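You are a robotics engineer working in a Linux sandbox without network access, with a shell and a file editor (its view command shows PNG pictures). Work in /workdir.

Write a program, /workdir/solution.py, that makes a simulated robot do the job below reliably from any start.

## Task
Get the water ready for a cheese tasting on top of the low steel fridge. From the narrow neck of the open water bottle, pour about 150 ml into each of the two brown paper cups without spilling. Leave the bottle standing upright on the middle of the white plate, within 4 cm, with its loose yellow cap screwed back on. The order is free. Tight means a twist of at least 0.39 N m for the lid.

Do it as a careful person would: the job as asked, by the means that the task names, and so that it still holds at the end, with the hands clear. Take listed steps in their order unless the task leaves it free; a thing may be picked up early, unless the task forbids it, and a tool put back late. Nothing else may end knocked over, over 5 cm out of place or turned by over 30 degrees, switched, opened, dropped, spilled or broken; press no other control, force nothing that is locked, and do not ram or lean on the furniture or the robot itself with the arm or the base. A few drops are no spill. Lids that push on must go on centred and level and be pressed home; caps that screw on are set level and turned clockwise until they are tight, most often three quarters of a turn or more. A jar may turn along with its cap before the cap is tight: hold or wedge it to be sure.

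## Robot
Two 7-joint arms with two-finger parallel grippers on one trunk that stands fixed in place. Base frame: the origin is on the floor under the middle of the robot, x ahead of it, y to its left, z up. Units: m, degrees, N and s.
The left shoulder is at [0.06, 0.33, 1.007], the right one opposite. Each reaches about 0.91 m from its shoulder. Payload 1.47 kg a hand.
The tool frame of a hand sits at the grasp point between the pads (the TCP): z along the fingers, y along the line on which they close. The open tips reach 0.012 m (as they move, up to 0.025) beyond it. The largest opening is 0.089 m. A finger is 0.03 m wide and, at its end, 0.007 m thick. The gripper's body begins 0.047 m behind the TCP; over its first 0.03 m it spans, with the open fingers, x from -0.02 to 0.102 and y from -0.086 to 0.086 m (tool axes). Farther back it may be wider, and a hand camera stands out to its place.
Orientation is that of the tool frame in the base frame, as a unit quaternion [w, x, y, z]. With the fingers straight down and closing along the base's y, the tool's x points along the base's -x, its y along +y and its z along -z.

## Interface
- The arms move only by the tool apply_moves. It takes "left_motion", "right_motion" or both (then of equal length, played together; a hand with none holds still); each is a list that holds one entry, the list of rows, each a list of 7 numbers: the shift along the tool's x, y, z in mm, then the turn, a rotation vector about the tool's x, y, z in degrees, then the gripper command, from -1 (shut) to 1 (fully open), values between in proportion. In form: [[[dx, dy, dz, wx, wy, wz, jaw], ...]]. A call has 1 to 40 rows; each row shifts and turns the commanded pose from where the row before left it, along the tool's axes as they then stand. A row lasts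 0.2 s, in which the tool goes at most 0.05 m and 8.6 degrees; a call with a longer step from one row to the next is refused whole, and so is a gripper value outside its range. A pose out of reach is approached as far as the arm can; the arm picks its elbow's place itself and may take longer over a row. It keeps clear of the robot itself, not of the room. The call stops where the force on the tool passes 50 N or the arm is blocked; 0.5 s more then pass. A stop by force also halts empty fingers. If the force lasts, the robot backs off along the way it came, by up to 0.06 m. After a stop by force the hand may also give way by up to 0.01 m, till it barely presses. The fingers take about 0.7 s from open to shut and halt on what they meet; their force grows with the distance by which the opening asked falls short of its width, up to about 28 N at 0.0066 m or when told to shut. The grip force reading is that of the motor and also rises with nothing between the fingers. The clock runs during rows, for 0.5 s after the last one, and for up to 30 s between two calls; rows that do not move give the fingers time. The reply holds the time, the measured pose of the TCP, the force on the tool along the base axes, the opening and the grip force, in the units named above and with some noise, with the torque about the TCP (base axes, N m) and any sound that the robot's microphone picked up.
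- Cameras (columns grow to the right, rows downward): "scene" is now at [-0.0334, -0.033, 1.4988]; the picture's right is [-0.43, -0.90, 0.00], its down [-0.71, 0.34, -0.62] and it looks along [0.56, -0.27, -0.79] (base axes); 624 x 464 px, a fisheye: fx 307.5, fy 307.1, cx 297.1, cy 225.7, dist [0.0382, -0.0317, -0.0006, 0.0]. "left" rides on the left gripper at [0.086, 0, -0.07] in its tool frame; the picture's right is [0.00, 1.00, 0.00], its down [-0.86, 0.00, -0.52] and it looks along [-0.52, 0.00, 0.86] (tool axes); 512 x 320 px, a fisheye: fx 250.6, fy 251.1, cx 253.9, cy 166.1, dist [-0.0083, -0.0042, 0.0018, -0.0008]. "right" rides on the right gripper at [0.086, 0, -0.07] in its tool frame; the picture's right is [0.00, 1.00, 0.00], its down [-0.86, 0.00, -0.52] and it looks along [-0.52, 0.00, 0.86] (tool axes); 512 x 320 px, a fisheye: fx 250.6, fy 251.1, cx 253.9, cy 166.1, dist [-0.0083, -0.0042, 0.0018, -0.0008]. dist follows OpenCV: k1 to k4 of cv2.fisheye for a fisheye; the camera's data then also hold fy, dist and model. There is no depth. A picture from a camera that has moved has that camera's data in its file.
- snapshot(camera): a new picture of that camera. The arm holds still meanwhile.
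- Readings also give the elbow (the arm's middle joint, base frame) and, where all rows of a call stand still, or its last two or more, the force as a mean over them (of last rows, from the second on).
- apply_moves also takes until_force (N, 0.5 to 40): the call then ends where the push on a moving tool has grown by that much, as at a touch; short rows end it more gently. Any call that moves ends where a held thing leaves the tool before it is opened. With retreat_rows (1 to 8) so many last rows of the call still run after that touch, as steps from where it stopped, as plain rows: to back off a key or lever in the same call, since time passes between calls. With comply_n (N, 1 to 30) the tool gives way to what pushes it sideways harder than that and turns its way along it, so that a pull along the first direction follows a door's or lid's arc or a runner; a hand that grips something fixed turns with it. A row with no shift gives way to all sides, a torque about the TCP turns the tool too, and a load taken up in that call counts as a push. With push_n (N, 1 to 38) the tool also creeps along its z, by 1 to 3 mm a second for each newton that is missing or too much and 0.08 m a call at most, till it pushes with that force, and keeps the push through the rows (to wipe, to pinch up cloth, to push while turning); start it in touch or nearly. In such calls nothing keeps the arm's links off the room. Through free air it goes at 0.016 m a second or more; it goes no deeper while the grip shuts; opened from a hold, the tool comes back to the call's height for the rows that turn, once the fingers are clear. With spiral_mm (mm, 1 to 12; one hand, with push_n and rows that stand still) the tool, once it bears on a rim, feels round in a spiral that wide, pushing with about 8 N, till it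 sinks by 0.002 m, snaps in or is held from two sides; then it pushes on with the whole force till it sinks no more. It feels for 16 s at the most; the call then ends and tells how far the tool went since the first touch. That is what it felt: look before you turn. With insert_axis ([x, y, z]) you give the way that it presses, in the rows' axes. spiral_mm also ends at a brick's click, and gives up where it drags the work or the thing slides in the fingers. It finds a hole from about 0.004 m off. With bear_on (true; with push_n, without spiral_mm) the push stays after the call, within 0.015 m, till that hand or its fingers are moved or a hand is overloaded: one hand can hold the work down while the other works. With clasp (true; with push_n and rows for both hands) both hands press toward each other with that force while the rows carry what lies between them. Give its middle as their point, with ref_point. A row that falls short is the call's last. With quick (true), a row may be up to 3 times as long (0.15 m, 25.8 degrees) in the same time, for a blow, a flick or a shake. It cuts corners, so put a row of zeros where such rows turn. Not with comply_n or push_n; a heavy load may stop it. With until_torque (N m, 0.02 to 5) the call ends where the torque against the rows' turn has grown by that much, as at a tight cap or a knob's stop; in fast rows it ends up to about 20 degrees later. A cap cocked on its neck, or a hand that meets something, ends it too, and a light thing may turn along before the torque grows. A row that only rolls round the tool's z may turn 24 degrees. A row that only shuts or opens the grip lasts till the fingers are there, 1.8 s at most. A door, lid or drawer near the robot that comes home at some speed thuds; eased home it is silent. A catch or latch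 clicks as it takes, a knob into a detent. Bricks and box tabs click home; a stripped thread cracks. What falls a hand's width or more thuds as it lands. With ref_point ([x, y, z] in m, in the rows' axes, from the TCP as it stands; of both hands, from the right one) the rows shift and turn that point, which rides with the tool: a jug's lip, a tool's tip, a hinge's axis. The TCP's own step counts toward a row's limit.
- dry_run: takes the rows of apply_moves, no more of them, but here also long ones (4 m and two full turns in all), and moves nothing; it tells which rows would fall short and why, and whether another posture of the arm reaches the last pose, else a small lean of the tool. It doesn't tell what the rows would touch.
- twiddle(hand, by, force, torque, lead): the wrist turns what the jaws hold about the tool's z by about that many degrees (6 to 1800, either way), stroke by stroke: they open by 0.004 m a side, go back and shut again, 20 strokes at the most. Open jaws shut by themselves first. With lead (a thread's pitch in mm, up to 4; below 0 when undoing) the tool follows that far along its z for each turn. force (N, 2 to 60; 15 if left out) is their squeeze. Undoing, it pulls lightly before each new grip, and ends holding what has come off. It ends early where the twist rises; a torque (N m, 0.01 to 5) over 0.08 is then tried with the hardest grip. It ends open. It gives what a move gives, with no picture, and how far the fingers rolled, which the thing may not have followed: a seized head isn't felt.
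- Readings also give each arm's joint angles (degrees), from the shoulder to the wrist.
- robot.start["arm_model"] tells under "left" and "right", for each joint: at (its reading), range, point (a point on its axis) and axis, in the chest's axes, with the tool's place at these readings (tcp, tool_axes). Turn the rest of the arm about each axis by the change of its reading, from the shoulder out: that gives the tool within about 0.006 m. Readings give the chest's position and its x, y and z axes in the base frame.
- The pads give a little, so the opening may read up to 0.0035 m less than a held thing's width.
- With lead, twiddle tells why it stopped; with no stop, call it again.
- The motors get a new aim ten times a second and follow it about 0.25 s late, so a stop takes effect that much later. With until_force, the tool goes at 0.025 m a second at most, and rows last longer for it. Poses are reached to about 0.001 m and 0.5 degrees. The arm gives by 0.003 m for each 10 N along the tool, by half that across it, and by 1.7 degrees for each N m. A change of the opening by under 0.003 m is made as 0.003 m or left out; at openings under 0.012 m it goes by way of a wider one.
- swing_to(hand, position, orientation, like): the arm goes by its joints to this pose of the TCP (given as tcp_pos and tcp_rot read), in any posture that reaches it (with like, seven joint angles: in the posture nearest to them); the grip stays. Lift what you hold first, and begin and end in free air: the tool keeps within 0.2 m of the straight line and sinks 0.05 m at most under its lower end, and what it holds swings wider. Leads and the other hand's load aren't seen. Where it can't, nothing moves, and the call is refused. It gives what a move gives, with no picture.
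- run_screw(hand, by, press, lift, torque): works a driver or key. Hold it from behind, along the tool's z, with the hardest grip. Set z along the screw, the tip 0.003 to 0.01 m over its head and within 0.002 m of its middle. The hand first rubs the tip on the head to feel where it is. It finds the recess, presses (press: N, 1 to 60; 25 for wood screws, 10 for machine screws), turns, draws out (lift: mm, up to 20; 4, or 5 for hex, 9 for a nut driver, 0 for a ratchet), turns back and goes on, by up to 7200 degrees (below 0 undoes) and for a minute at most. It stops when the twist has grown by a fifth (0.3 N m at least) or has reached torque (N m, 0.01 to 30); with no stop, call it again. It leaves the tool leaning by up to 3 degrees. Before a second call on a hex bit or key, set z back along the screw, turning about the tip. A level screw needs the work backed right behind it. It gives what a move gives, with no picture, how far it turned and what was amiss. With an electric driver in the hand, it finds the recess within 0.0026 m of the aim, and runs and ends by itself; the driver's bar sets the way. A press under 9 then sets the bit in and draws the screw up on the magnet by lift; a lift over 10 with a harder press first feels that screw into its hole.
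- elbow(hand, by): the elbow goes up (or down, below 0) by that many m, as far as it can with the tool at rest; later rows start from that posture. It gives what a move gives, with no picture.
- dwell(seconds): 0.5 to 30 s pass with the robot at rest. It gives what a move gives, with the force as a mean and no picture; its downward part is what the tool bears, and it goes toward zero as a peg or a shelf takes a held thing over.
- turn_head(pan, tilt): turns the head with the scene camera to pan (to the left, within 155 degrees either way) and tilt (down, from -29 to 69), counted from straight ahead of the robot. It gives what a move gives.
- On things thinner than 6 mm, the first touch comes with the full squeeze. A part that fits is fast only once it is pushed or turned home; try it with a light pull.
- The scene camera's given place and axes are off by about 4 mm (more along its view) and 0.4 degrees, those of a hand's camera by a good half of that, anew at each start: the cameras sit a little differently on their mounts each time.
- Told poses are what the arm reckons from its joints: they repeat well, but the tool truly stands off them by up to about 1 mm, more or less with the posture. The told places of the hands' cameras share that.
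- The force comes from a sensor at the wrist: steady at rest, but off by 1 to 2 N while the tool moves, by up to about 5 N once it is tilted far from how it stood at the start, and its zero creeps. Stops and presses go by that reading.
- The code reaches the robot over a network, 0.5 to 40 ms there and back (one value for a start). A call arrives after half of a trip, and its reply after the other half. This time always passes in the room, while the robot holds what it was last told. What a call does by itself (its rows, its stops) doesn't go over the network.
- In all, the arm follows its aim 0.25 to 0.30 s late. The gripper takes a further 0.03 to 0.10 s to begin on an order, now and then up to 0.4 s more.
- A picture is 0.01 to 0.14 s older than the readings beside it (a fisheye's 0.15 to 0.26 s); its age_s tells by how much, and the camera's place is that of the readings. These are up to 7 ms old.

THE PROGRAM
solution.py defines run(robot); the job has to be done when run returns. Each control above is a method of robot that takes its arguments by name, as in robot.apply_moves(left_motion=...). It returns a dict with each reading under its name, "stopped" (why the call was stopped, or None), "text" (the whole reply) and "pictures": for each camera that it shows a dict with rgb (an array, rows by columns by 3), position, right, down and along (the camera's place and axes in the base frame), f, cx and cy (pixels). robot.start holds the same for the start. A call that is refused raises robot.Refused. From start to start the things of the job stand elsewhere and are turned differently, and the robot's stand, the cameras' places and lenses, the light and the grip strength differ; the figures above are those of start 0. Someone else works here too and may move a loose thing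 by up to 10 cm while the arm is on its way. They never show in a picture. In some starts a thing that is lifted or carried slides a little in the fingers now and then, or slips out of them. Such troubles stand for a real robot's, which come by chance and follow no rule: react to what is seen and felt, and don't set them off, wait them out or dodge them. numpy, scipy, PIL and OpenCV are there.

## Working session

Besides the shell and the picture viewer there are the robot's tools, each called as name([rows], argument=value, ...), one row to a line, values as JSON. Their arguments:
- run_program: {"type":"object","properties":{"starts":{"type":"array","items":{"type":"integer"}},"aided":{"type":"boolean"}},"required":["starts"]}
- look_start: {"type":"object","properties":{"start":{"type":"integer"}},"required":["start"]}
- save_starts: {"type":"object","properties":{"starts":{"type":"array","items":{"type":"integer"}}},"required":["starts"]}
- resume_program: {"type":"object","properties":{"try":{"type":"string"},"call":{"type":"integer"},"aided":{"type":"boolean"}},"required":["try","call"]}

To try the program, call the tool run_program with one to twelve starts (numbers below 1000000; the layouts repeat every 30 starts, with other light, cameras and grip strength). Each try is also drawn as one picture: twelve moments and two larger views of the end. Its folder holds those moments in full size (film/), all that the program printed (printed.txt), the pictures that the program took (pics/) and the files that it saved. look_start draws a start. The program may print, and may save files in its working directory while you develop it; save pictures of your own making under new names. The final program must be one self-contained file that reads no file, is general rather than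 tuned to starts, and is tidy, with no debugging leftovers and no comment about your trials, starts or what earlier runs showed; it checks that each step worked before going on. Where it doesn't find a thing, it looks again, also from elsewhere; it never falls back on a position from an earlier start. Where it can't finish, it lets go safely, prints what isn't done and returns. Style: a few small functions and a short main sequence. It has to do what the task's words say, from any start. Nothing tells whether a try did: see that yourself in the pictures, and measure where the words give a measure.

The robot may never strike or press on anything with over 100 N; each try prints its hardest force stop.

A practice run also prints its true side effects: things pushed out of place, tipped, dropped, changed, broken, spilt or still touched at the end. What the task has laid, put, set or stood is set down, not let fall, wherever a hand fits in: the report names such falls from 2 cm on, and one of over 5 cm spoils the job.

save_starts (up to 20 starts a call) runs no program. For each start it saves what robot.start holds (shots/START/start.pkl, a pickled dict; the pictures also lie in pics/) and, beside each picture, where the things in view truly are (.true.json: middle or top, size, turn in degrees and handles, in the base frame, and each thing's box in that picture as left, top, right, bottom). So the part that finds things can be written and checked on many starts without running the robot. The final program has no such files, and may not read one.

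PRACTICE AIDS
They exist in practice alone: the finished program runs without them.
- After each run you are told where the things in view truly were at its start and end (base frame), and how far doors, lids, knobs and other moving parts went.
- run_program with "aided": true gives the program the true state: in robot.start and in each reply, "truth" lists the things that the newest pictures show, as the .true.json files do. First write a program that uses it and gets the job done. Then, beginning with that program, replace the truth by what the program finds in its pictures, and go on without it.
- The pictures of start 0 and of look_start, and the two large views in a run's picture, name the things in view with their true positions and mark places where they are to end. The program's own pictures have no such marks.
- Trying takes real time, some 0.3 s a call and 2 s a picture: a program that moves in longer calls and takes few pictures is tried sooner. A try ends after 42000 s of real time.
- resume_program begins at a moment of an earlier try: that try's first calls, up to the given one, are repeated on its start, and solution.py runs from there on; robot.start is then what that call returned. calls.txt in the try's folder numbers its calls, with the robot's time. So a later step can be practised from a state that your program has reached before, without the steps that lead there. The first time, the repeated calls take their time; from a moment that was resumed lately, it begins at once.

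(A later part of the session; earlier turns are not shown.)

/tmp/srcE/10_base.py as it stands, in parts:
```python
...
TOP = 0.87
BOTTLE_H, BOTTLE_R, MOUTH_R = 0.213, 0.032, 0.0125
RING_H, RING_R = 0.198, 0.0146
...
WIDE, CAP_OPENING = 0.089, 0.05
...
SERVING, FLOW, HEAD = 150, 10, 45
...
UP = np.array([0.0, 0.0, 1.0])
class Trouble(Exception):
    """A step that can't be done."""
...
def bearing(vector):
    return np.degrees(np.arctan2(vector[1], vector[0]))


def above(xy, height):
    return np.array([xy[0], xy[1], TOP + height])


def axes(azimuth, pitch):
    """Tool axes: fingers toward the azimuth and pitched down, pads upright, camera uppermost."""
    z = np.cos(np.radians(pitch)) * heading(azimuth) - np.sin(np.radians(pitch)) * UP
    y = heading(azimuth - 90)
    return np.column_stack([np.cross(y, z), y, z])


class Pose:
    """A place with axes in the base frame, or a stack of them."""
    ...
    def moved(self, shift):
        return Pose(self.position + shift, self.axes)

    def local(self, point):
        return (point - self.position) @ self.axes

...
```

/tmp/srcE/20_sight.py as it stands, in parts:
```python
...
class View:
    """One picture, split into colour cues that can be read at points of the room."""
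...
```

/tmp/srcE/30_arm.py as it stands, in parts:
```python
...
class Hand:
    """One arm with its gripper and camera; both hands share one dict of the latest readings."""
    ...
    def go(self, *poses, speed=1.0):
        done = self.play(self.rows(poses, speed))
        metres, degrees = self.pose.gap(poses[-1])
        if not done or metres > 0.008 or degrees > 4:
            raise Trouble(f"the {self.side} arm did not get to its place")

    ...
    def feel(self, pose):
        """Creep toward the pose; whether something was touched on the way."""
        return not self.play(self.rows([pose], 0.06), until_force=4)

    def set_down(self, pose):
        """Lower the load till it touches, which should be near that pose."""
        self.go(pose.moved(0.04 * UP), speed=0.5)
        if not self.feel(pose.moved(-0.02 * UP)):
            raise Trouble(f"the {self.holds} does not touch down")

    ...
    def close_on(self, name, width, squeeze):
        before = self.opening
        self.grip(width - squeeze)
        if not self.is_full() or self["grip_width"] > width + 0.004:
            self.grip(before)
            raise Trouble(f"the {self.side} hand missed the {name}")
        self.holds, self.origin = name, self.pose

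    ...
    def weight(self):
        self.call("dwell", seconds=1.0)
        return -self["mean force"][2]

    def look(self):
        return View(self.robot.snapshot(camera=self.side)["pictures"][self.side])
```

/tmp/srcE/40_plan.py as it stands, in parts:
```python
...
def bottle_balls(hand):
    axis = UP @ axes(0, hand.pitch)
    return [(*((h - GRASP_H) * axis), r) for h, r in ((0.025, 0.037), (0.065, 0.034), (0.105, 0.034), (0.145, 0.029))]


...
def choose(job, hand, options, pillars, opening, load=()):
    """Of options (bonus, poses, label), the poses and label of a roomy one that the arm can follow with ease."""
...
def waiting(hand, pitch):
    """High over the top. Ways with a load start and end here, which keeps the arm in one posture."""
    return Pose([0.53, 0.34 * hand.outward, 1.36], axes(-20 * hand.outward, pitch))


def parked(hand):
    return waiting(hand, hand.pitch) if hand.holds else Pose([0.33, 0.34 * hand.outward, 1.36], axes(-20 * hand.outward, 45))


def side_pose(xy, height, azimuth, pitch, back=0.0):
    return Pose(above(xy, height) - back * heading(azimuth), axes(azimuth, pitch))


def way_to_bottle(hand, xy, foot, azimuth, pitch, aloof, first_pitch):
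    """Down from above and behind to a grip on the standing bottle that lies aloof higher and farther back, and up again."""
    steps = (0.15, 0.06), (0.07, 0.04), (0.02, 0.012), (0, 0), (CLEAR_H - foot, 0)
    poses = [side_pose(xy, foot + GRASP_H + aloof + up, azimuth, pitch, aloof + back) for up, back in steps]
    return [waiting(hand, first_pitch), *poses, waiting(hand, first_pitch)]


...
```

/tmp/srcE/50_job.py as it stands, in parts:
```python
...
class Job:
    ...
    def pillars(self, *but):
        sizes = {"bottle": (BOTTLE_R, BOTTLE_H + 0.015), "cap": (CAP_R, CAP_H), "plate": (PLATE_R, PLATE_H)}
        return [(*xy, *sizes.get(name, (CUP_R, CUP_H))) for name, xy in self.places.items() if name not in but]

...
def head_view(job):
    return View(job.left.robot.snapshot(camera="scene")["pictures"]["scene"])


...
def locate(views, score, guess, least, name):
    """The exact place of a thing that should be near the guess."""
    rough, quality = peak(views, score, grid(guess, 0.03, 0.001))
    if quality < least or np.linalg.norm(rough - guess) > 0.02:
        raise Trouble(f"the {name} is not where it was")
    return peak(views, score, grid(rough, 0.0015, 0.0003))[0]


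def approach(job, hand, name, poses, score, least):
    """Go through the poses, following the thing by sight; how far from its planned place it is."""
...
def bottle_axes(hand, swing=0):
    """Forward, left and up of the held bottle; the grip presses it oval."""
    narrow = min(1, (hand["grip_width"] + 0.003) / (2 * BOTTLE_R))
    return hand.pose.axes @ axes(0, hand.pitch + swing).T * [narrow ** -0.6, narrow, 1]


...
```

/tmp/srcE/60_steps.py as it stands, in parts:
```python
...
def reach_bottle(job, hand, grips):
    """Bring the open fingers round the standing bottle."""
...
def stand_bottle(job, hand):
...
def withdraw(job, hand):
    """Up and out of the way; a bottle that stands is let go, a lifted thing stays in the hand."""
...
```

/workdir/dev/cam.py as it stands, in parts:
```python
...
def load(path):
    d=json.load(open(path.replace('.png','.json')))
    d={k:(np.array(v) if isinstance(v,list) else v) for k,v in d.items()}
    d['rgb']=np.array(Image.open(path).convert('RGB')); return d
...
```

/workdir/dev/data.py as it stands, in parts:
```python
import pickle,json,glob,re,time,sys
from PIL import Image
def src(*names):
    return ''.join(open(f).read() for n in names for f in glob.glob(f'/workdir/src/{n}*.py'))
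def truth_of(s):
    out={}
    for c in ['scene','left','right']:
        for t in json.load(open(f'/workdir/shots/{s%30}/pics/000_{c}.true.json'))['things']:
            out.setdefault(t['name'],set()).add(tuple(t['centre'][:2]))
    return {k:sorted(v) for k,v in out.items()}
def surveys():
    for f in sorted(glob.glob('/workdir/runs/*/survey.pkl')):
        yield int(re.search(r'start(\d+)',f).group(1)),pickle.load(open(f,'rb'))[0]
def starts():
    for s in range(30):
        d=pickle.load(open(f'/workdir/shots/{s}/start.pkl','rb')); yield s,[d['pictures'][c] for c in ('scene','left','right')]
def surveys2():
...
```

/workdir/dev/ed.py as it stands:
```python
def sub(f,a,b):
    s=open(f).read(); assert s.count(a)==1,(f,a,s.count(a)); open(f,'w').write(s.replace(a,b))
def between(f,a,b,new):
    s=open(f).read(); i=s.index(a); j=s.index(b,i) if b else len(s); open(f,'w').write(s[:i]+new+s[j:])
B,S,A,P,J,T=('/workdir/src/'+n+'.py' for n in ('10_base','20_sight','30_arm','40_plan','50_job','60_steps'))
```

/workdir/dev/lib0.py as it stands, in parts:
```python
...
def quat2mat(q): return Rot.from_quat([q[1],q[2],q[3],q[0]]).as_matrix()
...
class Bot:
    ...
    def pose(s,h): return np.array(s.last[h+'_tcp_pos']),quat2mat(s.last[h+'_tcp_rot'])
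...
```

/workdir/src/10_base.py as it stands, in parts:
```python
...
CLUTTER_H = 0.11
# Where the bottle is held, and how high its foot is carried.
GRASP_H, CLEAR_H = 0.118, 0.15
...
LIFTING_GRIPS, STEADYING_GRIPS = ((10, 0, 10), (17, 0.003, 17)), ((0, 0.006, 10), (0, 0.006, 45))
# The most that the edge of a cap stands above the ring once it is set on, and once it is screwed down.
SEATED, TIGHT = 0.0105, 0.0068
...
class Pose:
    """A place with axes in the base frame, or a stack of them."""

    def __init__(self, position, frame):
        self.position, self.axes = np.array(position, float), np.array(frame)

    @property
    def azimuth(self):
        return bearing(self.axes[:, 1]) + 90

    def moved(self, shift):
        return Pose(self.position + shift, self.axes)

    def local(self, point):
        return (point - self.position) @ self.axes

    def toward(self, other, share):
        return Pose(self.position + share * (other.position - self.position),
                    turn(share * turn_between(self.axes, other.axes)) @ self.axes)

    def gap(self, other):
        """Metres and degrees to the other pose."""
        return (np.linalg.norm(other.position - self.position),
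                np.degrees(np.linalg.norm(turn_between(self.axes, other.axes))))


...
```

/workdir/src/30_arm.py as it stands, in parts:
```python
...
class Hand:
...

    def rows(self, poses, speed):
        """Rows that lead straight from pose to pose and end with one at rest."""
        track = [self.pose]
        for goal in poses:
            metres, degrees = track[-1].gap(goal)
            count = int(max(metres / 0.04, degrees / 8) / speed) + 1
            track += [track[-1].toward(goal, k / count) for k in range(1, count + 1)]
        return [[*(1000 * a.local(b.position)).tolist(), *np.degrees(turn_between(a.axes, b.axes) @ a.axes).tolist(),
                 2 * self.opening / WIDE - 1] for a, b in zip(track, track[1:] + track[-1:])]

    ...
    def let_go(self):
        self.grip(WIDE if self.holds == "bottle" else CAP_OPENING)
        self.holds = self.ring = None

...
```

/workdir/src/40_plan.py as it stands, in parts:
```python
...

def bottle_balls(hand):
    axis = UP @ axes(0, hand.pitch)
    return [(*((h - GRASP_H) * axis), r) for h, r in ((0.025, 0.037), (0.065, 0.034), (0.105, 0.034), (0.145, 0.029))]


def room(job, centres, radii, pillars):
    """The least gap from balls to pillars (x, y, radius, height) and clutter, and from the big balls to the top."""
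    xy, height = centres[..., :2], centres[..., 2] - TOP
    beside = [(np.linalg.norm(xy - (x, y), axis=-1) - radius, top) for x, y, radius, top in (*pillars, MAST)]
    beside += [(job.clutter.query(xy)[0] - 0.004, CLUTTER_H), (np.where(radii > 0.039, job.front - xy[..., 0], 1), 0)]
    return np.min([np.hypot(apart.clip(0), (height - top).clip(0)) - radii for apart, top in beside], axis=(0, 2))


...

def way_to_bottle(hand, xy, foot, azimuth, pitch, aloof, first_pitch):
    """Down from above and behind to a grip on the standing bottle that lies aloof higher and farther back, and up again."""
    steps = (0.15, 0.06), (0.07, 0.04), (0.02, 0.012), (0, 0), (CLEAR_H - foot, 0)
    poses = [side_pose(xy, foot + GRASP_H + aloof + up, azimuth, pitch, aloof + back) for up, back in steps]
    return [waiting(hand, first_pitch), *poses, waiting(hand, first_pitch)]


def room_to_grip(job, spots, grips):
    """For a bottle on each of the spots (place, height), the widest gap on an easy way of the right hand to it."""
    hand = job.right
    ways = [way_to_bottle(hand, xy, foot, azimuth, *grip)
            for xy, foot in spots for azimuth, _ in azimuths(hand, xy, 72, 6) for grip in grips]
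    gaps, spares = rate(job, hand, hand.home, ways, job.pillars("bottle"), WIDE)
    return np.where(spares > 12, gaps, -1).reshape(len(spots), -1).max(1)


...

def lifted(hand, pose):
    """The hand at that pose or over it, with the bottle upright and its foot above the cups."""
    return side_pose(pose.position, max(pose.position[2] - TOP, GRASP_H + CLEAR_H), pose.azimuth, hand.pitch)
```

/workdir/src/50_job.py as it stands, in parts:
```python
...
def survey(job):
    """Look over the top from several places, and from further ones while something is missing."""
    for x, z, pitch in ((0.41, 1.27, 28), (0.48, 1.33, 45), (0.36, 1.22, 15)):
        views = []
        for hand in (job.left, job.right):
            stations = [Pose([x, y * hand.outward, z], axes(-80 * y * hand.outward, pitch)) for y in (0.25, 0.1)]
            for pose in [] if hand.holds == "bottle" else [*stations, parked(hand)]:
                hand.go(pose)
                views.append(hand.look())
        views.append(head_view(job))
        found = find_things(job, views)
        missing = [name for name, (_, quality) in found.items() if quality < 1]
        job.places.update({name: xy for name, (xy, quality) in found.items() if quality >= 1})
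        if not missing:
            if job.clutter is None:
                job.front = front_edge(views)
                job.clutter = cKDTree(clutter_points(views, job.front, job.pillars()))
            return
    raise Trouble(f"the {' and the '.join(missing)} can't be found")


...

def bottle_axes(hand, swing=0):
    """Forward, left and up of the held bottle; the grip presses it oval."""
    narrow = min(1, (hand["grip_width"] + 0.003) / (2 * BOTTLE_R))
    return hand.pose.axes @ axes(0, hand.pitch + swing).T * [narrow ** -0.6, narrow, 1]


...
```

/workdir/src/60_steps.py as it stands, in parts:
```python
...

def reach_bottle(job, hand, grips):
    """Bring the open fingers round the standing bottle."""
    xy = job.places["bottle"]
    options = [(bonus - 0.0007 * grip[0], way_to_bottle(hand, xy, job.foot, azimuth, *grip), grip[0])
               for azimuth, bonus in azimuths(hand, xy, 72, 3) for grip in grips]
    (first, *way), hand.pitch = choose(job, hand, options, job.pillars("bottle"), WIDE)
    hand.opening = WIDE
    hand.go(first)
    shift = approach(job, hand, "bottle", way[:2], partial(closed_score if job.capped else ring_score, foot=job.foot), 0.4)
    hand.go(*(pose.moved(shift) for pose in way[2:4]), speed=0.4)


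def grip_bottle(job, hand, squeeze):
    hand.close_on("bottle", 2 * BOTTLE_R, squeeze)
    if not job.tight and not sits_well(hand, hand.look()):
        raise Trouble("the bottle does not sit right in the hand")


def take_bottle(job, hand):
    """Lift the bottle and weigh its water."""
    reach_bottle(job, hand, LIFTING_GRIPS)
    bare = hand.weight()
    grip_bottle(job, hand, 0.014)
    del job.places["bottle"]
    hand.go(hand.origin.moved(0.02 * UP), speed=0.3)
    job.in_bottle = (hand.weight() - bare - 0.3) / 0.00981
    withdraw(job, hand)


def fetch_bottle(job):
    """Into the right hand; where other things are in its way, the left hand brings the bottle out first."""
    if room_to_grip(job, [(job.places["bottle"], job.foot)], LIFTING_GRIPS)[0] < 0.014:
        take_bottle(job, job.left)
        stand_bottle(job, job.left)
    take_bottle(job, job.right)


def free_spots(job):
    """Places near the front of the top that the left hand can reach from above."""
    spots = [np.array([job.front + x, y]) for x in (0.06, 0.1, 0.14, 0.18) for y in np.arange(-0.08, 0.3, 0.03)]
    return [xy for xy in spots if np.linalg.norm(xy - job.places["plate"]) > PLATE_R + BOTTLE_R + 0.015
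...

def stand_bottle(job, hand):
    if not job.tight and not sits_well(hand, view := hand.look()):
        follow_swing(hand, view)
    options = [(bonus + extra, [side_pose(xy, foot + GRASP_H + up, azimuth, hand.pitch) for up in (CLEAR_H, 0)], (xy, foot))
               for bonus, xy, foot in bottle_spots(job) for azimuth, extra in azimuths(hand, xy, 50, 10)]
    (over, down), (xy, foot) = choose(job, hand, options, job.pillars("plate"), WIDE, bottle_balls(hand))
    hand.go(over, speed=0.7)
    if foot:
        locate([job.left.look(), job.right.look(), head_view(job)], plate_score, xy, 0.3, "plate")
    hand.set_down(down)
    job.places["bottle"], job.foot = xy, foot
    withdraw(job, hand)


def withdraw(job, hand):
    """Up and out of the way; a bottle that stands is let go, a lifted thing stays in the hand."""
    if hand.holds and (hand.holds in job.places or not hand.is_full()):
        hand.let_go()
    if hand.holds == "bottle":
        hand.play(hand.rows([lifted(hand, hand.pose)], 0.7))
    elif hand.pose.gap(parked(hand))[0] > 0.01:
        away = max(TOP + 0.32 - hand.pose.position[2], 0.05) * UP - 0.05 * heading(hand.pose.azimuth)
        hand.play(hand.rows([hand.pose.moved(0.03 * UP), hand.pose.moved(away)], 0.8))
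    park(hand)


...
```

View /workdir/view/a.png

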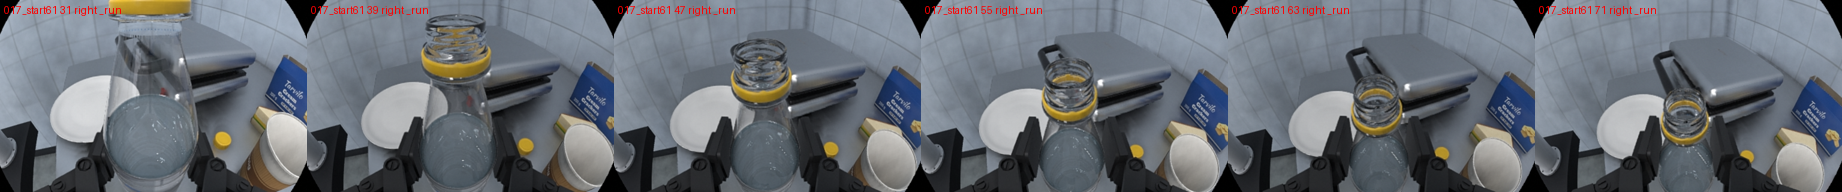

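```bash
cd /workdir && python3 - <<'EOF'
import sys; sys.path.insert(0,'dev')
from ed import *
between(B,'# Where the bottle is held','# The most that','''# How high the foot of the bottle is carried; the height on it and the pitch from which a grip that has slid is renewed.
CLEAR_H, SLID_H, SLID_PITCH = 0.15, 0.127, 28
# Grips on the bottle: pitch, height, offset backward, pitch on setting out. The level ones leave the neck free.
LIFTING_GRIPS = (10, 0.111, 0, 10), (17, 0.108, 0.003, 17)
STEADYING_GRIPS = (0, 0.124, 0.006, 10), (0, 0.124, 0.006, 45)
# How far the jaws close under the width of the bottle, which cracks in a hard grip, and under that of the cap.
BOTTLE_SQUEEZE, CAP_SQUEEZE = 0.014, 0.007
''')
sub(A,'''    def rows(self, poses, speed):''','''    @property
    def grasp(self):
        """How high on the held bottle the pads are."""
        return RING_H - UP @ axes(0, self.pitch) @ self.ring

    def rows(self, poses, speed):''')
sub(A,'self.holds = self.ring = None','self.holds = None')
between(P,'def bottle_balls','def room','''def bottle_balls(hand):
    axis = UP @ axes(0, hand.pitch)
    return [(*(hand.ring + (h - RING_H) * axis), r) for h, r in ((0.025, 0.037), (0.065, 0.034), (0.105, 0.034), (0.145, 0.029))]


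''')
between(P,'def way_to_bottle','def room_to_grip','''def way_to_bottle(hand, xy, foot, azimuth, pitch, height, offset, first_pitch):
    """Down from above and behind to a grip on the standing bottle, and up again."""
    steps = (0.16, 0.06), (0.08, 0.04), (0.025, 0.012), (0, 0), (CLEAR_H - foot, 0)
    poses = [side_pose(xy, foot + height + up, azimuth, pitch, offset + back) for up, back in steps]
    return [waiting(hand, first_pitch), *poses, waiting(hand, first_pitch)]


''')
between(P,'def lifted',None,'''def standing_pose(hand, xy, foot, azimuth):
    """The held bottle is upright, with its foot at that place and height."""
    frame = axes(azimuth, hand.pitch)
    return Pose(above(xy, foot + RING_H) - frame @ hand.ring, frame)


def lifted(hand, pose):
    """The hand at that pose or over it, with the bottle upright and its foot above the cups."""
    return side_pose(pose.position, max(pose.position[2] - TOP, hand.grasp + CLEAR_H), pose.azimuth, hand.pitch)
''')
between(J,'def bottle_axes',None,'''def bottle_axes(hand):
    """Forward, left and up of the held bottle; the grip presses it oval."""
    narrow = min(1, (hand["grip_width"] + 0.003) / (2 * BOTTLE_R))
    return hand.pose.axes @ axes(0, hand.pitch).T * [narrow ** -0.6, narrow, 1]


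def find_ring(hand, view):
    """Note where the tool has the ring of the held bottle; whether it was seen."""
    frame, ring = bottle_axes(hand), hand.pose.position + hand.pose.axes @ hand.ring
    for reach, step, gap in (((0.021, 0.006, 0.03), 0.0015, 0.001), ((0.003, 0.0012, 0.0012), 0.0003, 0.0005)):
        offsets = np.stack(np.meshgrid(*(np.arange(-r, r + step / 2, step) for r in reach)), -1)
        ring, quality = peak([view], partial(band_score, frame=frame, gap=gap), ring + offsets @ frame.T)
    if quality > 0.33:
        hand.ring = hand.pose.local(ring)
    return quality > 0.33


def sits_well(hand, view):
    """Keep track of a bottle that slides and swings between the pads; whether the grip is still good."""
    lean = bearing(hand.ring[::2])
    seen = find_ring(hand, view)
    hand.pitch += 0.7 * (lean - bearing(hand.ring[::2]))
    return seen and hand.grasp < SLID_H and hand.pitch < SLID_PITCH
''')
sub(J,'''for pose in [] if hand.holds == "bottle" else [*stations, parked(hand)]:''','''for pose in [] if hand.holds else [*stations, parked(hand)]:''')
between(T,'def reach_bottle','def fetch_bottle','''def reach_bottle(job, hand, grips):
    """Bring the open fingers round the standing bottle."""
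    xy = job.places["bottle"]
    options = [(bonus - 0.0007 * grip[0], way_to_bottle(hand, xy, job.foot, azimuth, *grip), grip[0])
               for azimuth, bonus in azimuths(hand, xy, 72, 3) for grip in grips]
    (first, *way), hand.pitch = choose(job, hand, options, job.pillars("bottle"), WIDE)
    hand.opening = WIDE
    hand.go(first)
    shift = approach(job, hand, "bottle", way[:2], partial(closed_score if job.capped else ring_score, foot=job.foot), 0.4)
    hand.go(*(pose.moved(shift) for pose in way[2:4]), speed=0.4)


def grip_bottle(job, hand):
    hand.close_on("bottle", 2 * BOTTLE_R, BOTTLE_SQUEEZE)
    hand.ring = hand.pose.local(above(job.places["bottle"], job.foot + RING_H))
    if not find_ring(hand, hand.look()):
        raise Trouble("the bottle does not sit right in the hand")


def take_bottle(job, hand):
    """Lift the bottle; the first time, weigh its water."""
    reach_bottle(job, hand, LIFTING_GRIPS)
    bare = hand.weight()
    grip_bottle(job, hand)
    hand.go(hand.origin.moved(0.03 * UP), speed=0.3)
    if not sits_well(hand, hand.look()):
        hand.feel(hand.origin)
        raise Trouble("the bottle slid as it was lifted")
    del job.places["bottle"]
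    job.in_bottle = job.in_bottle or max((hand.weight() - bare - 0.3) / 0.00981, 2 * SERVING)
    withdraw(job, hand)


def keep_hold(job, hand, view):
    """A bottle that has slid too far is stood down close by, for a new grip."""
    if not sits_well(hand, view):
        hand.go(lifted(hand, hand.pose), speed=0.7)
        stand_bottle(job, hand)
        raise Trouble("the bottle slid in the hand")


''')
between(T,'def stand_bottle','def withdraw','''def stand_bottle(job, hand):
    haste = 0 if sits_well(hand, hand.look()) else 0.15
    options = [(bonus + extra - haste * np.linalg.norm(xy - hand.pose.position[:2]),
                [standing_pose(hand, xy, height, azimuth) for height in (CLEAR_H, foot)], (xy, foot, azimuth))
               for bonus, xy, foot in bottle_spots(job) for azimuth, extra in azimuths(hand, xy, 50, 10)]
    (over, _), (xy, foot, azimuth) = choose(job, hand, options, job.pillars("plate"), WIDE, bottle_balls(hand))
    hand.go(over, speed=0.7)
    view = hand.look()
    sits_well(hand, view)
    if foot:
        locate([job.left.look(), job.right.look(), head_view(job)], plate_score, xy, 0.3, "plate")
    hand.set_down(standing_pose(hand, xy, foot, azimuth))
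    job.places["bottle"], job.foot = xy, foot
    withdraw(job, hand)


''')
EOF
cat > /tmp/s3.py <<'EOF'
import sys; sys.path.insert(0,'dev')
from data import *
from lib0 import quat2mat
exec(src('10','20','30','40','50'))
np.set_printoptions(precision=1,suppress=True,linewidth=200)
class H:
    grasp=Hand.grasp
    def __getitem__(s,k): return s.w
_peak=peak
def peak(*a):
    global Q
    r=_peak(*a); Q=r[1]; return r
def set_(h,r,side): h.pose=Pose(r[side+'_tcp_pos'],quat2mat(r[side+'_tcp_rot'])); h.w=r[side+'_grip_width']
for v in pickle.load(open('runs/017_start61/views.pkl','rb')):
    if v[4]=='_run':
        h=H(); set_(h,v[2],'right'); h.pitch=10; b=[t for t in v[2]['truth'] if t['name']=='water bottle'][0]; true=h.pose.local(np.array(b['centre'])+(RING_H-0.1065)*UP); h.ring=true
        find_ring(h,View(v[3])); print(v[0],round(Q,2),(h.ring-true)@axes(0,10).T*1000,round(h.grasp,3))
for run in ('014_start2','016_start77'):
  for v in pickle.load(open(f'runs/{run}/views.pkl','rb')):
    r=v[2]
    if v[1]=='left' and v[4]=='stand_bottle' and 0.05<r['left_grip_width']<0.06 and r['clock']>200:
        h=H(); set_(h,r,'left'); h.pitch=10; h.ring=0.08*UP@axes(0,10); ok=sits_well(h,View(v[3])); print('closed',run,v[0],round(Q,2),h.ring@axes(0,10).T*1000,round(h.grasp,3),round(h.pitch,1))
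# tracking over whole carries
for f in sorted(glob.glob('runs/016_start*/views.pkl')):
    h=None; out=[]
    for v in pickle.load(open(f,'rb')):
        r=v[2]; side=v[1]
        if side=='scene' or not(0.05<r[side+'_grip_width']<0.06 and r[side+'_finger_force']>3) or v[4] in('cap_height',): continue
        b=[t for t in r['truth'] if t['name']=='water bottle']
        if v[4]=='grip_bottle':
            h=H(); set_(h,r,side); h.pitch=round(np.degrees(np.arcsin(-h.pose.axes[2,2]))); h.ring=0.08*UP@axes(0,h.pitch); find_ring(h,View(v[3])); h.side=side
        elif h and h.side==side:
            set_(h,r,side); sits_well(h,View(v[3]))
            if b and np.linalg.norm(h.pose.position-b[0]['centre'])<0.07:
                t=np.degrees(np.arccos((h.pose.axes@(UP@axes(0,h.pitch)))[2])); g=0.1065-(UP@axes(0,h.pitch))@h.pose.local(np.array(b[0]['centre']))
                out.append('%+.0f/%+.0f'%(t-b[0]['tilt'],(h.grasp-g)*1000))
    print(f.split('/')[1],' '.join(out))
EOF
python3 /tmp/s3.py
```

```text
31 0.7 [ 1.3 -0.   1.8] 0.106
39 0.67 [-0.3  0.5  2.1] 0.125
47 0.66 [0.  1.8 2.1] 0.138
55 0.63 [-2.3  1.3  4.2] 0.145
63 0.59 [-6.   0.9 10.2] 0.149
71 0.45 [-10.7   0.4  19.2] 0.15
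closed 014_start2 147 0.63 [ 0.9  2.3 83.6] 0.114 9.6
closed 016_start77 220 0.52 [16.8 -0.3 79.7] 0.117 1.6
016_start11 +1/-0 +0/+1 +0/-5 +1/-4 -1/-5 +0/-5 -1/-4 -1/-5 -0/-5 -1/-5 -0/-4 -0/-4 -0/-4 -0/-4 -0/-5 +0/-5
016_start20 -1/+3 -0/+3 -1/+2 -1/+3 -1/+3 -1/+4 -1/+3 -1/+3 -1/+2 +0/+3
016_start61 +0/-2 -1/-2 -0/-2 -0/-3 +0/-2 +1/-2 +0/-2 +0/-2 +0/-2 +0/-1
016_start62 -1/-4 -1/-0 -1/-1 -2/-1 -1/-2
016_start63 +0/-2 +0/-2 +0/-2 -1/-2 -0/-2 -0/-2 -0/-2 -0/-2 +0/-1 +1/-1
016_start68 +0/-4 -0/-4 +0/-4 +1/-3 -1/-5 +0/-7 -1/-5 -0/-4 +0/-5 -0/-4 -0/-4 +0/-4 -1/-5 +1/-5 -2/-4 -1/-4 -1/-4 +3/-6 +2/-6 +2/-4 -3/-3 -2/-4
016_start7 -0/-1 -0/-1 -0/-2 +1/+2 -1/-5
016_start70 -0/-0 -0/-0 -0/-1 -1/-1 -1/-1 -1/-1 -1/-1 +0/-1 -1/-1
016_start72 -0/-5 +0/-3 +1/+2 +1/+1 +1/+1 +1/+1 +1/+1 +1/+0 +2/+2 -2/+2 +2/+1 -1/+2 -1/+1 +1/+1 +1/+1
016_start77 +1/+1 +1/+0 -1/+2 -0/+1 -0/+0 -0/+1 -0/+1 +1/+1 +0/+1 -1/+2 -2/+1 -1/+0 -1/+1 +2/+0
016_start81 -0/+1 +1/+0 -0/+0 +0/+2 +1/-0 -0/+1 +0/+1 -0/+1 +1/+1 +0/+1 +1/-1 +0/+0 -0/+1 -0/+1 +1/+2 -0/+1 +1/+1 -1/+1 -1/-0 -1/+2 -2/+0 +2/-0 +2/+0
016_start89 -0/-5 -0/-5 -0/-5 -0/-5 -1/-4 -1/-4 -0/-5 -0/-4 +0/-5 +0/-4
```

```bash
cd /workdir && wc -l src/* && cat src/10_base.py src/20_sight.py
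```

```text
  113 src/10_base.py
  167 src/20_sight.py
  101 src/30_arm.py
  162 src/40_plan.py
  130 src/50_job.py
  306 src/60_steps.py
  979 total
"""Pour two cups of water, screw the cap on the bottle and stand the bottle on the plate."""
from contextlib import suppress
from functools import partial

import cv2
import numpy as np
from scipy import ndimage
from scipy.spatial import cKDTree
from scipy.spatial.transform import Rotation

# Sizes in metres; heights count from the foot of the thing.
TOP = 0.87
BOTTLE_H, BOTTLE_R, MOUTH_R = 0.213, 0.032, 0.0125
RING_H, RING_R = 0.198, 0.0146
CUP_H, CUP_R = 0.112, 0.0442
CAP_H, CAP_R = 0.013, 0.016
PLATE_H, PLATE_R, PLATE_FLOOR = 0.02, 0.099, 0.0065
CLUTTER_H = 0.11
# How high the foot of the bottle is carried; the height on it and the pitch from which a grip that has slid is renewed.
CLEAR_H, SLID_H, SLID_PITCH = 0.15, 0.127, 28
# Grips on the bottle: pitch, height, offset backward, pitch on setting out. The level ones leave the neck free.
LIFTING_GRIPS = (10, 0.111, 0, 10), (17, 0.108, 0.003, 17)
STEADYING_GRIPS = (0, 0.124, 0.006, 10), (0, 0.124, 0.006, 45)
# How far the jaws close under the width of the bottle, which cracks in a hard grip, and under that of the cap.
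BOTTLE_SQUEEZE, CAP_SQUEEZE = 0.014, 0.007
# The most that the edge of a cap stands above the ring once it is set on, and once it is screwed down.
SEATED, TIGHT = 0.0105, 0.0068

# The robot: openings, points in the tool frame, and the head's mast as x, y, radius and height.
WIDE, CAP_OPENING = 0.089, 0.05
CAMERA, FINGER_CORNER = (0.086, 0, -0.07), (-0.015, 0, 0.0245)
MAST = (-0.05, 0, 0.06, 0.7)
# Balls that fill a finger (outward from its pad, z, radius), the hand (x, y, z, radius)
# and the forearm (along the wrist's hinge, toward the elbow, radius).
FINGER_BALLS = ((0.001, 0.003, 0.015), (0.004, -0.02, 0.016), (0.014, -0.042, 0.02), (0.025, -0.06, 0.021))
HAND_BALLS = ((0, 0.026, -0.068, 0.031), (0, 0.016, -0.11, 0.036), (0.092, 0, -0.078, 0.024), (-0.042, 0.01, -0.097, 0.025),
              (0, 0.012, -0.165, 0.04), (0, 0, -0.21, 0.042), (0, 0, -0.25, 0.045))
FOREARM_BALLS = ((0.01, 0, 0.045), (-0.06, 0, 0.043), (-0.06, 0.06, 0.04), (-0.03, 0.11, 0.045), (0, 0.16, 0.048),
                 (0, 0.22, 0.05), (0, 0.33, 0.065))

# Pouring, in millilitres: the aim, the flow a second, and how far the tilt runs ahead to keep up that flow.
SERVING, FLOW, HEAD = 150, 10, 45
# What the bottle keeps at a tilt in degrees.
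KEPT, TILTS = (-200, 25, 88, 171, 260, 324, 378, 412, 444, 461, 470), (120, 96, 92, 88, 84, 81, 78, 75, 70, 65, 60)

CUPS = ("first cup", "second cup")
UP = np.array([0.0, 0.0, 1.0])


class Trouble(Exception):
    """A step that can't be done."""


# ---------------------------------------------------------------- geometry

def turn(vector):
    return Rotation.from_rotvec(vector).as_matrix()


def turn_between(a, b):
    """The rotation vector that takes the axes a to the axes b."""
    return Rotation.from_matrix(b @ a.swapaxes(-1, -2)).as_rotvec()


def heading(azimuth):
    return np.array([np.cos(np.radians(azimuth)), np.sin(np.radians(azimuth)), 0.0])


def bearing(vector):
    return np.degrees(np.arctan2(vector[1], vector[0]))


def above(xy, height):
    return np.array([xy[0], xy[1], TOP + height])


def axes(azimuth, pitch):
    """Tool axes: fingers toward the azimuth and pitched down, pads upright, camera uppermost."""
    z = np.cos(np.radians(pitch)) * heading(azimuth) - np.sin(np.radians(pitch)) * UP
    y = heading(azimuth - 90)
    return np.column_stack([np.cross(y, z), y, z])


class Pose:
    """A place with axes in the base frame, or a stack of them."""

    def __init__(self, position, frame):
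        self.position, self.axes = np.array(position, float), np.array(frame)

    @property
    def azimuth(self):
        return bearing(self.axes[:, 1]) + 90

    def moved(self, shift):
        return Pose(self.position + shift, self.axes)

    def local(self, point):
        return (point - self.position) @ self.axes

    def toward(self, other, share):
        return Pose(self.position + share * (other.position - self.position),
                    turn(share * turn_between(self.axes, other.axes)) @ self.axes)

    def gap(self, other):
        """Metres and degrees to the other pose."""
        return (np.linalg.norm(other.position - self.position),
                np.degrees(np.linalg.norm(turn_between(self.axes, other.axes))))


def grid(centre, reach, step):
    """Points of a square grid round a centre, as rows by columns by 2."""
    offsets = np.arange(-reach, reach + step / 2, step)
    return np.stack(np.meshgrid(centre[0] + offsets, centre[1] + offsets, indexing="ij"), -1)

# ---------------------------------------------------------------- sight

class View:
    """One picture, split into colour cues that can be read at points of the room."""

    def __init__(self, picture):
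        self.picture = picture
        self.position = np.array(picture["position"])
        self.axes = np.array([picture[k] for k in ("right", "down", "along")])
        rgb = cv2.GaussianBlur(picture["rgb"].astype(np.float32), (0, 0), 0.7)
        rgb /= np.median(rgb[rgb.min(2) > 25], axis=0)
        red, green, blue = np.moveaxis(rgb + 0.05, 2, 0)
        warm, ruddy = np.log(red / blue), np.log(red / green)
        lit = (red > 0.3) & (ruddy < 0.85)
        self.light = np.log((red + green + blue) / 3)
        self.cool = -warm
        self.brown = np.clip(warm / 0.3 - 0.8, 0, 1) * np.clip(ruddy / 0.1 - 0.7, 0, 1) * lit
        self.yellow = np.clip((green - blue) / (green + 0.2), 0, 1) * (ruddy < 0.55)

    def pixels(self, points):
        x, y, z = np.moveaxis((points - self.position) @ self.axes.T, -1, 0)
        off = np.hypot(x, y) + 1e-9
        angle = np.arctan2(off, z)
        bent = angle * np.polyval([*self.picture["dist"][::-1], 1], np.minimum(angle, 1.2) ** 2) / off
        return (self.picture["cx"] + self.picture["f"] * bent * x,
                self.picture["cy"] + self.picture["fy"] * bent * y)

    def read(self, cue, points):
        """The cue where the points show; nan outside the picture."""
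        u, v = self.pixels(points)
        return ndimage.map_coordinates(cue, [v, u], order=1, cval=np.nan)

    def circle(self, cue, xy, radius, height, angles):
        """The cue along level circles; the angles count from the side that faces the camera."""
        toward = self.position[:2] - xy
        angle = np.arctan2(toward[..., 1:], toward[..., :1]) + np.radians(angles)
        x, y = xy[..., :1] + radius * np.cos(angle), xy[..., 1:] + radius * np.sin(angle)
        return self.read(cue, np.stack(np.broadcast_arrays(x, y, TOP + height), -1))

    def step(self, cue, xy, radius, height, angles, gap):
        """How much higher the cue is just inside the circles than just outside."""
        return self.circle(cue, xy, radius - gap, height, angles) - self.circle(cue, xy, radius + gap, height, angles)


def mean(values):
    return np.nan_to_num(values).mean(-1)


def around(count):
    return np.arange(count) * 360 / count


def sleeve_score(view, xy):
    front = [-50, -25, 0, 25, 50]
    sleeve = sum(mean(view.circle(view.brown, xy, 0.029 + 0.12 * h, h, front)) for h in (0.03, 0.055, 0.08)) / 3
    return sleeve * (1 - mean(view.circle(view.brown, xy, 0.03, CUP_H, around(6))))


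def rim_score(view, xy):
    light, cool = (view.step(cue, xy, CUP_R, CUP_H, around(60), 0.0012) for cue in (view.light, view.cool))
    return mean(np.minimum(np.hypot(light, 2 * cool), 0.2)) / 0.2


def cup_score(view, xy):
    pale = mean(np.clip(view.step(view.light, xy, CUP_R, CUP_H, around(12), 0.006), -0.1, 0.2)) / 0.2
    return sleeve_score(view, xy) + 0.5 * pale


def ring_score(view, xy, foot):
    ring, outside, inside = (-view.circle(view.cool, xy, r, foot + RING_H, around(12)) for r in (RING_R, 0.025, 0.004))
    return mean(np.clip(ring - np.maximum(outside, 0.5 * (inside + outside)), -0.1, 0.25)) / 0.25


def neck_score(view, xy, foot, frame):
    """The thin ring from close by, on a bottle with those axes."""
    centres = np.insert(xy, 2, TOP + foot + RING_H + 0.001, axis=-1)[..., None, :]
    spokes = np.array([heading(angle) for angle in around(36)]) @ frame.T
    inside, ring, outside = (view.read(view.yellow, centres + r * spokes) for r in (0.0115, RING_R, 0.0178))
    return mean(ring - np.maximum(inside, outside)) / 0.2


def band_score(view, centres, frame, gap):
    """The near half of the ring as a hand that holds the bottle sees it."""
    spokes, along = (np.array([heading(angle + lead) for angle in range(90, 271, 10)]) @ frame.T for lead in (0, 90))
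    across = np.cross(along, centres.reshape(-1, 3).mean(0) + RING_R * spokes - view.position)
    across /= np.linalg.norm(across, axis=1, keepdims=True)
    half = 0.0006 * np.abs((across * spokes).sum(1)) + 0.0019 * np.abs(across @ frame[:, 2])
    lines = [RING_R * spokes + side * (half + off).clip(0)[:, None] * across for side in (-1, 1) for off in (-gap, gap)]
    return mean(np.minimum(view.read(view.yellow, centres[..., None, None, :] + lines), 0.6)) @ [1, -1, 1, -1] / 1.2


def bottle_score(view, xy, foot):
    label, band = (view.circle(view.cool, xy, BOTTLE_R, foot + h, [-50, -25, 0, 25, 50]) for h in (0.098, 0.068))
    return ring_score(view, xy, foot) + 0.4 * mean(np.clip((band - 2 * np.abs(label)) / 0.4, -0.5, 1))


def cap_score(view, xy, foot=0.0):
    inside, outside = (view.circle(view.yellow, xy, r, foot + CAP_H - 0.004, around(10)) for r in (0.011, 0.025))
    return mean(np.minimum(inside, 0.6) - 1.5 * outside) / 0.6


def outline_score(view, xy, foot=0.0):
    """The cap from close by: its lower edge on the near side, its upper edge on the far side."""
    far = np.cos(np.radians(around(48))) * np.linalg.norm(view.position[:2] - xy, axis=-1, keepdims=True) < CAP_R
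    return sum(mean(view.step(view.yellow, xy, 0.0153, foot + 0.012 * far, around(48), gap)) for gap in (0.001, 0.002))


def closed_score(view, xy, foot):
    return cap_score(view, xy, foot + RING_H + 0.005)


def plate_score(view, xy):
    return mean(np.clip(view.step(view.light, xy, PLATE_R, PLATE_H, around(24), 0.007), -0.1, 0.2)) / 0.2


def peak(views, score, points, apart_from=()):
    """The point with the best mean score over the views, and that score."""
    total = sum(score(view, points) for view in views) / len(views)
    for other in apart_from:
        total[np.linalg.norm(points - other, axis=-1) < 2 * CUP_R] = 0
    best = np.unravel_index(total.argmax(), total.shape)
    return points[best], total[best]


def front_edge(views):
    """How far ahead the fridge top begins: where its steel meets the darker front."""
    x, y = np.meshgrid(np.arange(0.25, 0.6, 0.004), np.arange(-0.25, 0.35, 0.01), indexing="ij")
    points = np.dstack([x, y, np.full(x.shape, TOP)])
    rise = sum(np.nan_to_num(view.read(view.light, points + [0.012, 0, 0]) - view.read(view.light, points - [0.012, 0, 0]))
               for view in views)
    return x[np.median(rise, 1).argmax(), 0]


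def clutter_points(views, front, known):
    """Places on the top where most views show something other than steel or the known pillars."""
    xy = grid((front + 0.5, 0.0), 0.48, 0.008)
    points = np.dstack([xy, np.full(xy.shape[:2], TOP)])
    votes = []
    for view in views:
        edges = ndimage.gaussian_gradient_magnitude(view.light, 1.0)
        busy = (edges > 0.05) | (view.light < -0.7) | (np.abs(view.cool) > 0.25)
        vote = view.read(ndimage.binary_closing(busy, iterations=3).astype(float), points)
        for x, y, radius, height in known:
            for share in np.linspace(0, height, 8) / (view.position[2] - TOP):
                vote[np.linalg.norm(xy + share * (view.position[:2] - xy) - (x, y), axis=2) < radius + 0.016] = np.nan
        votes.append(vote)
    votes = np.array(votes)
    filled = ndimage.binary_opening(np.nansum(votes, 0) >= 0.75 * np.isfinite(votes).sum(0).clip(2))
    return xy[::2, ::2][filled[::2, ::2]]


def cap_lift(view, frame, ring):
    """How high the cap's lower edge is above the centre of the ring, on a bottle with those axes."""
    heights = np.arange(0.0038, 0.012, 0.0002)
    near = np.array([[0.0154 * heading(angle) + h * UP for angle in range(120, 241, 15)] for h in heights])
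    return heights[mean(np.minimum(view.read(view.yellow, ring + near @ frame.T), 0.6)) > 0.3].min(initial=np.inf)


def water_in_cup(view, xy, expected):
    """Millilitres in the cup, from the edge of the water, which is bluer and darker than the paper."""
    levels = np.arange(0.004, 0.1, 0.0005)[:, None]
    radii = 0.0279 + 0.111 * levels
    volumes = np.cumsum(np.pi * radii ** 2 * 0.0005e6)
    edge = view.step(view.cool - 0.5 * view.light, xy, radii, levels, np.arange(50, 311, 4), 0.0012)
    score = mean(np.clip(edge, -0.15, 0.15)) * np.exp(-0.5 * ((volumes - expected) / 100) ** 2)
    return volumes[score.argmax()]
```

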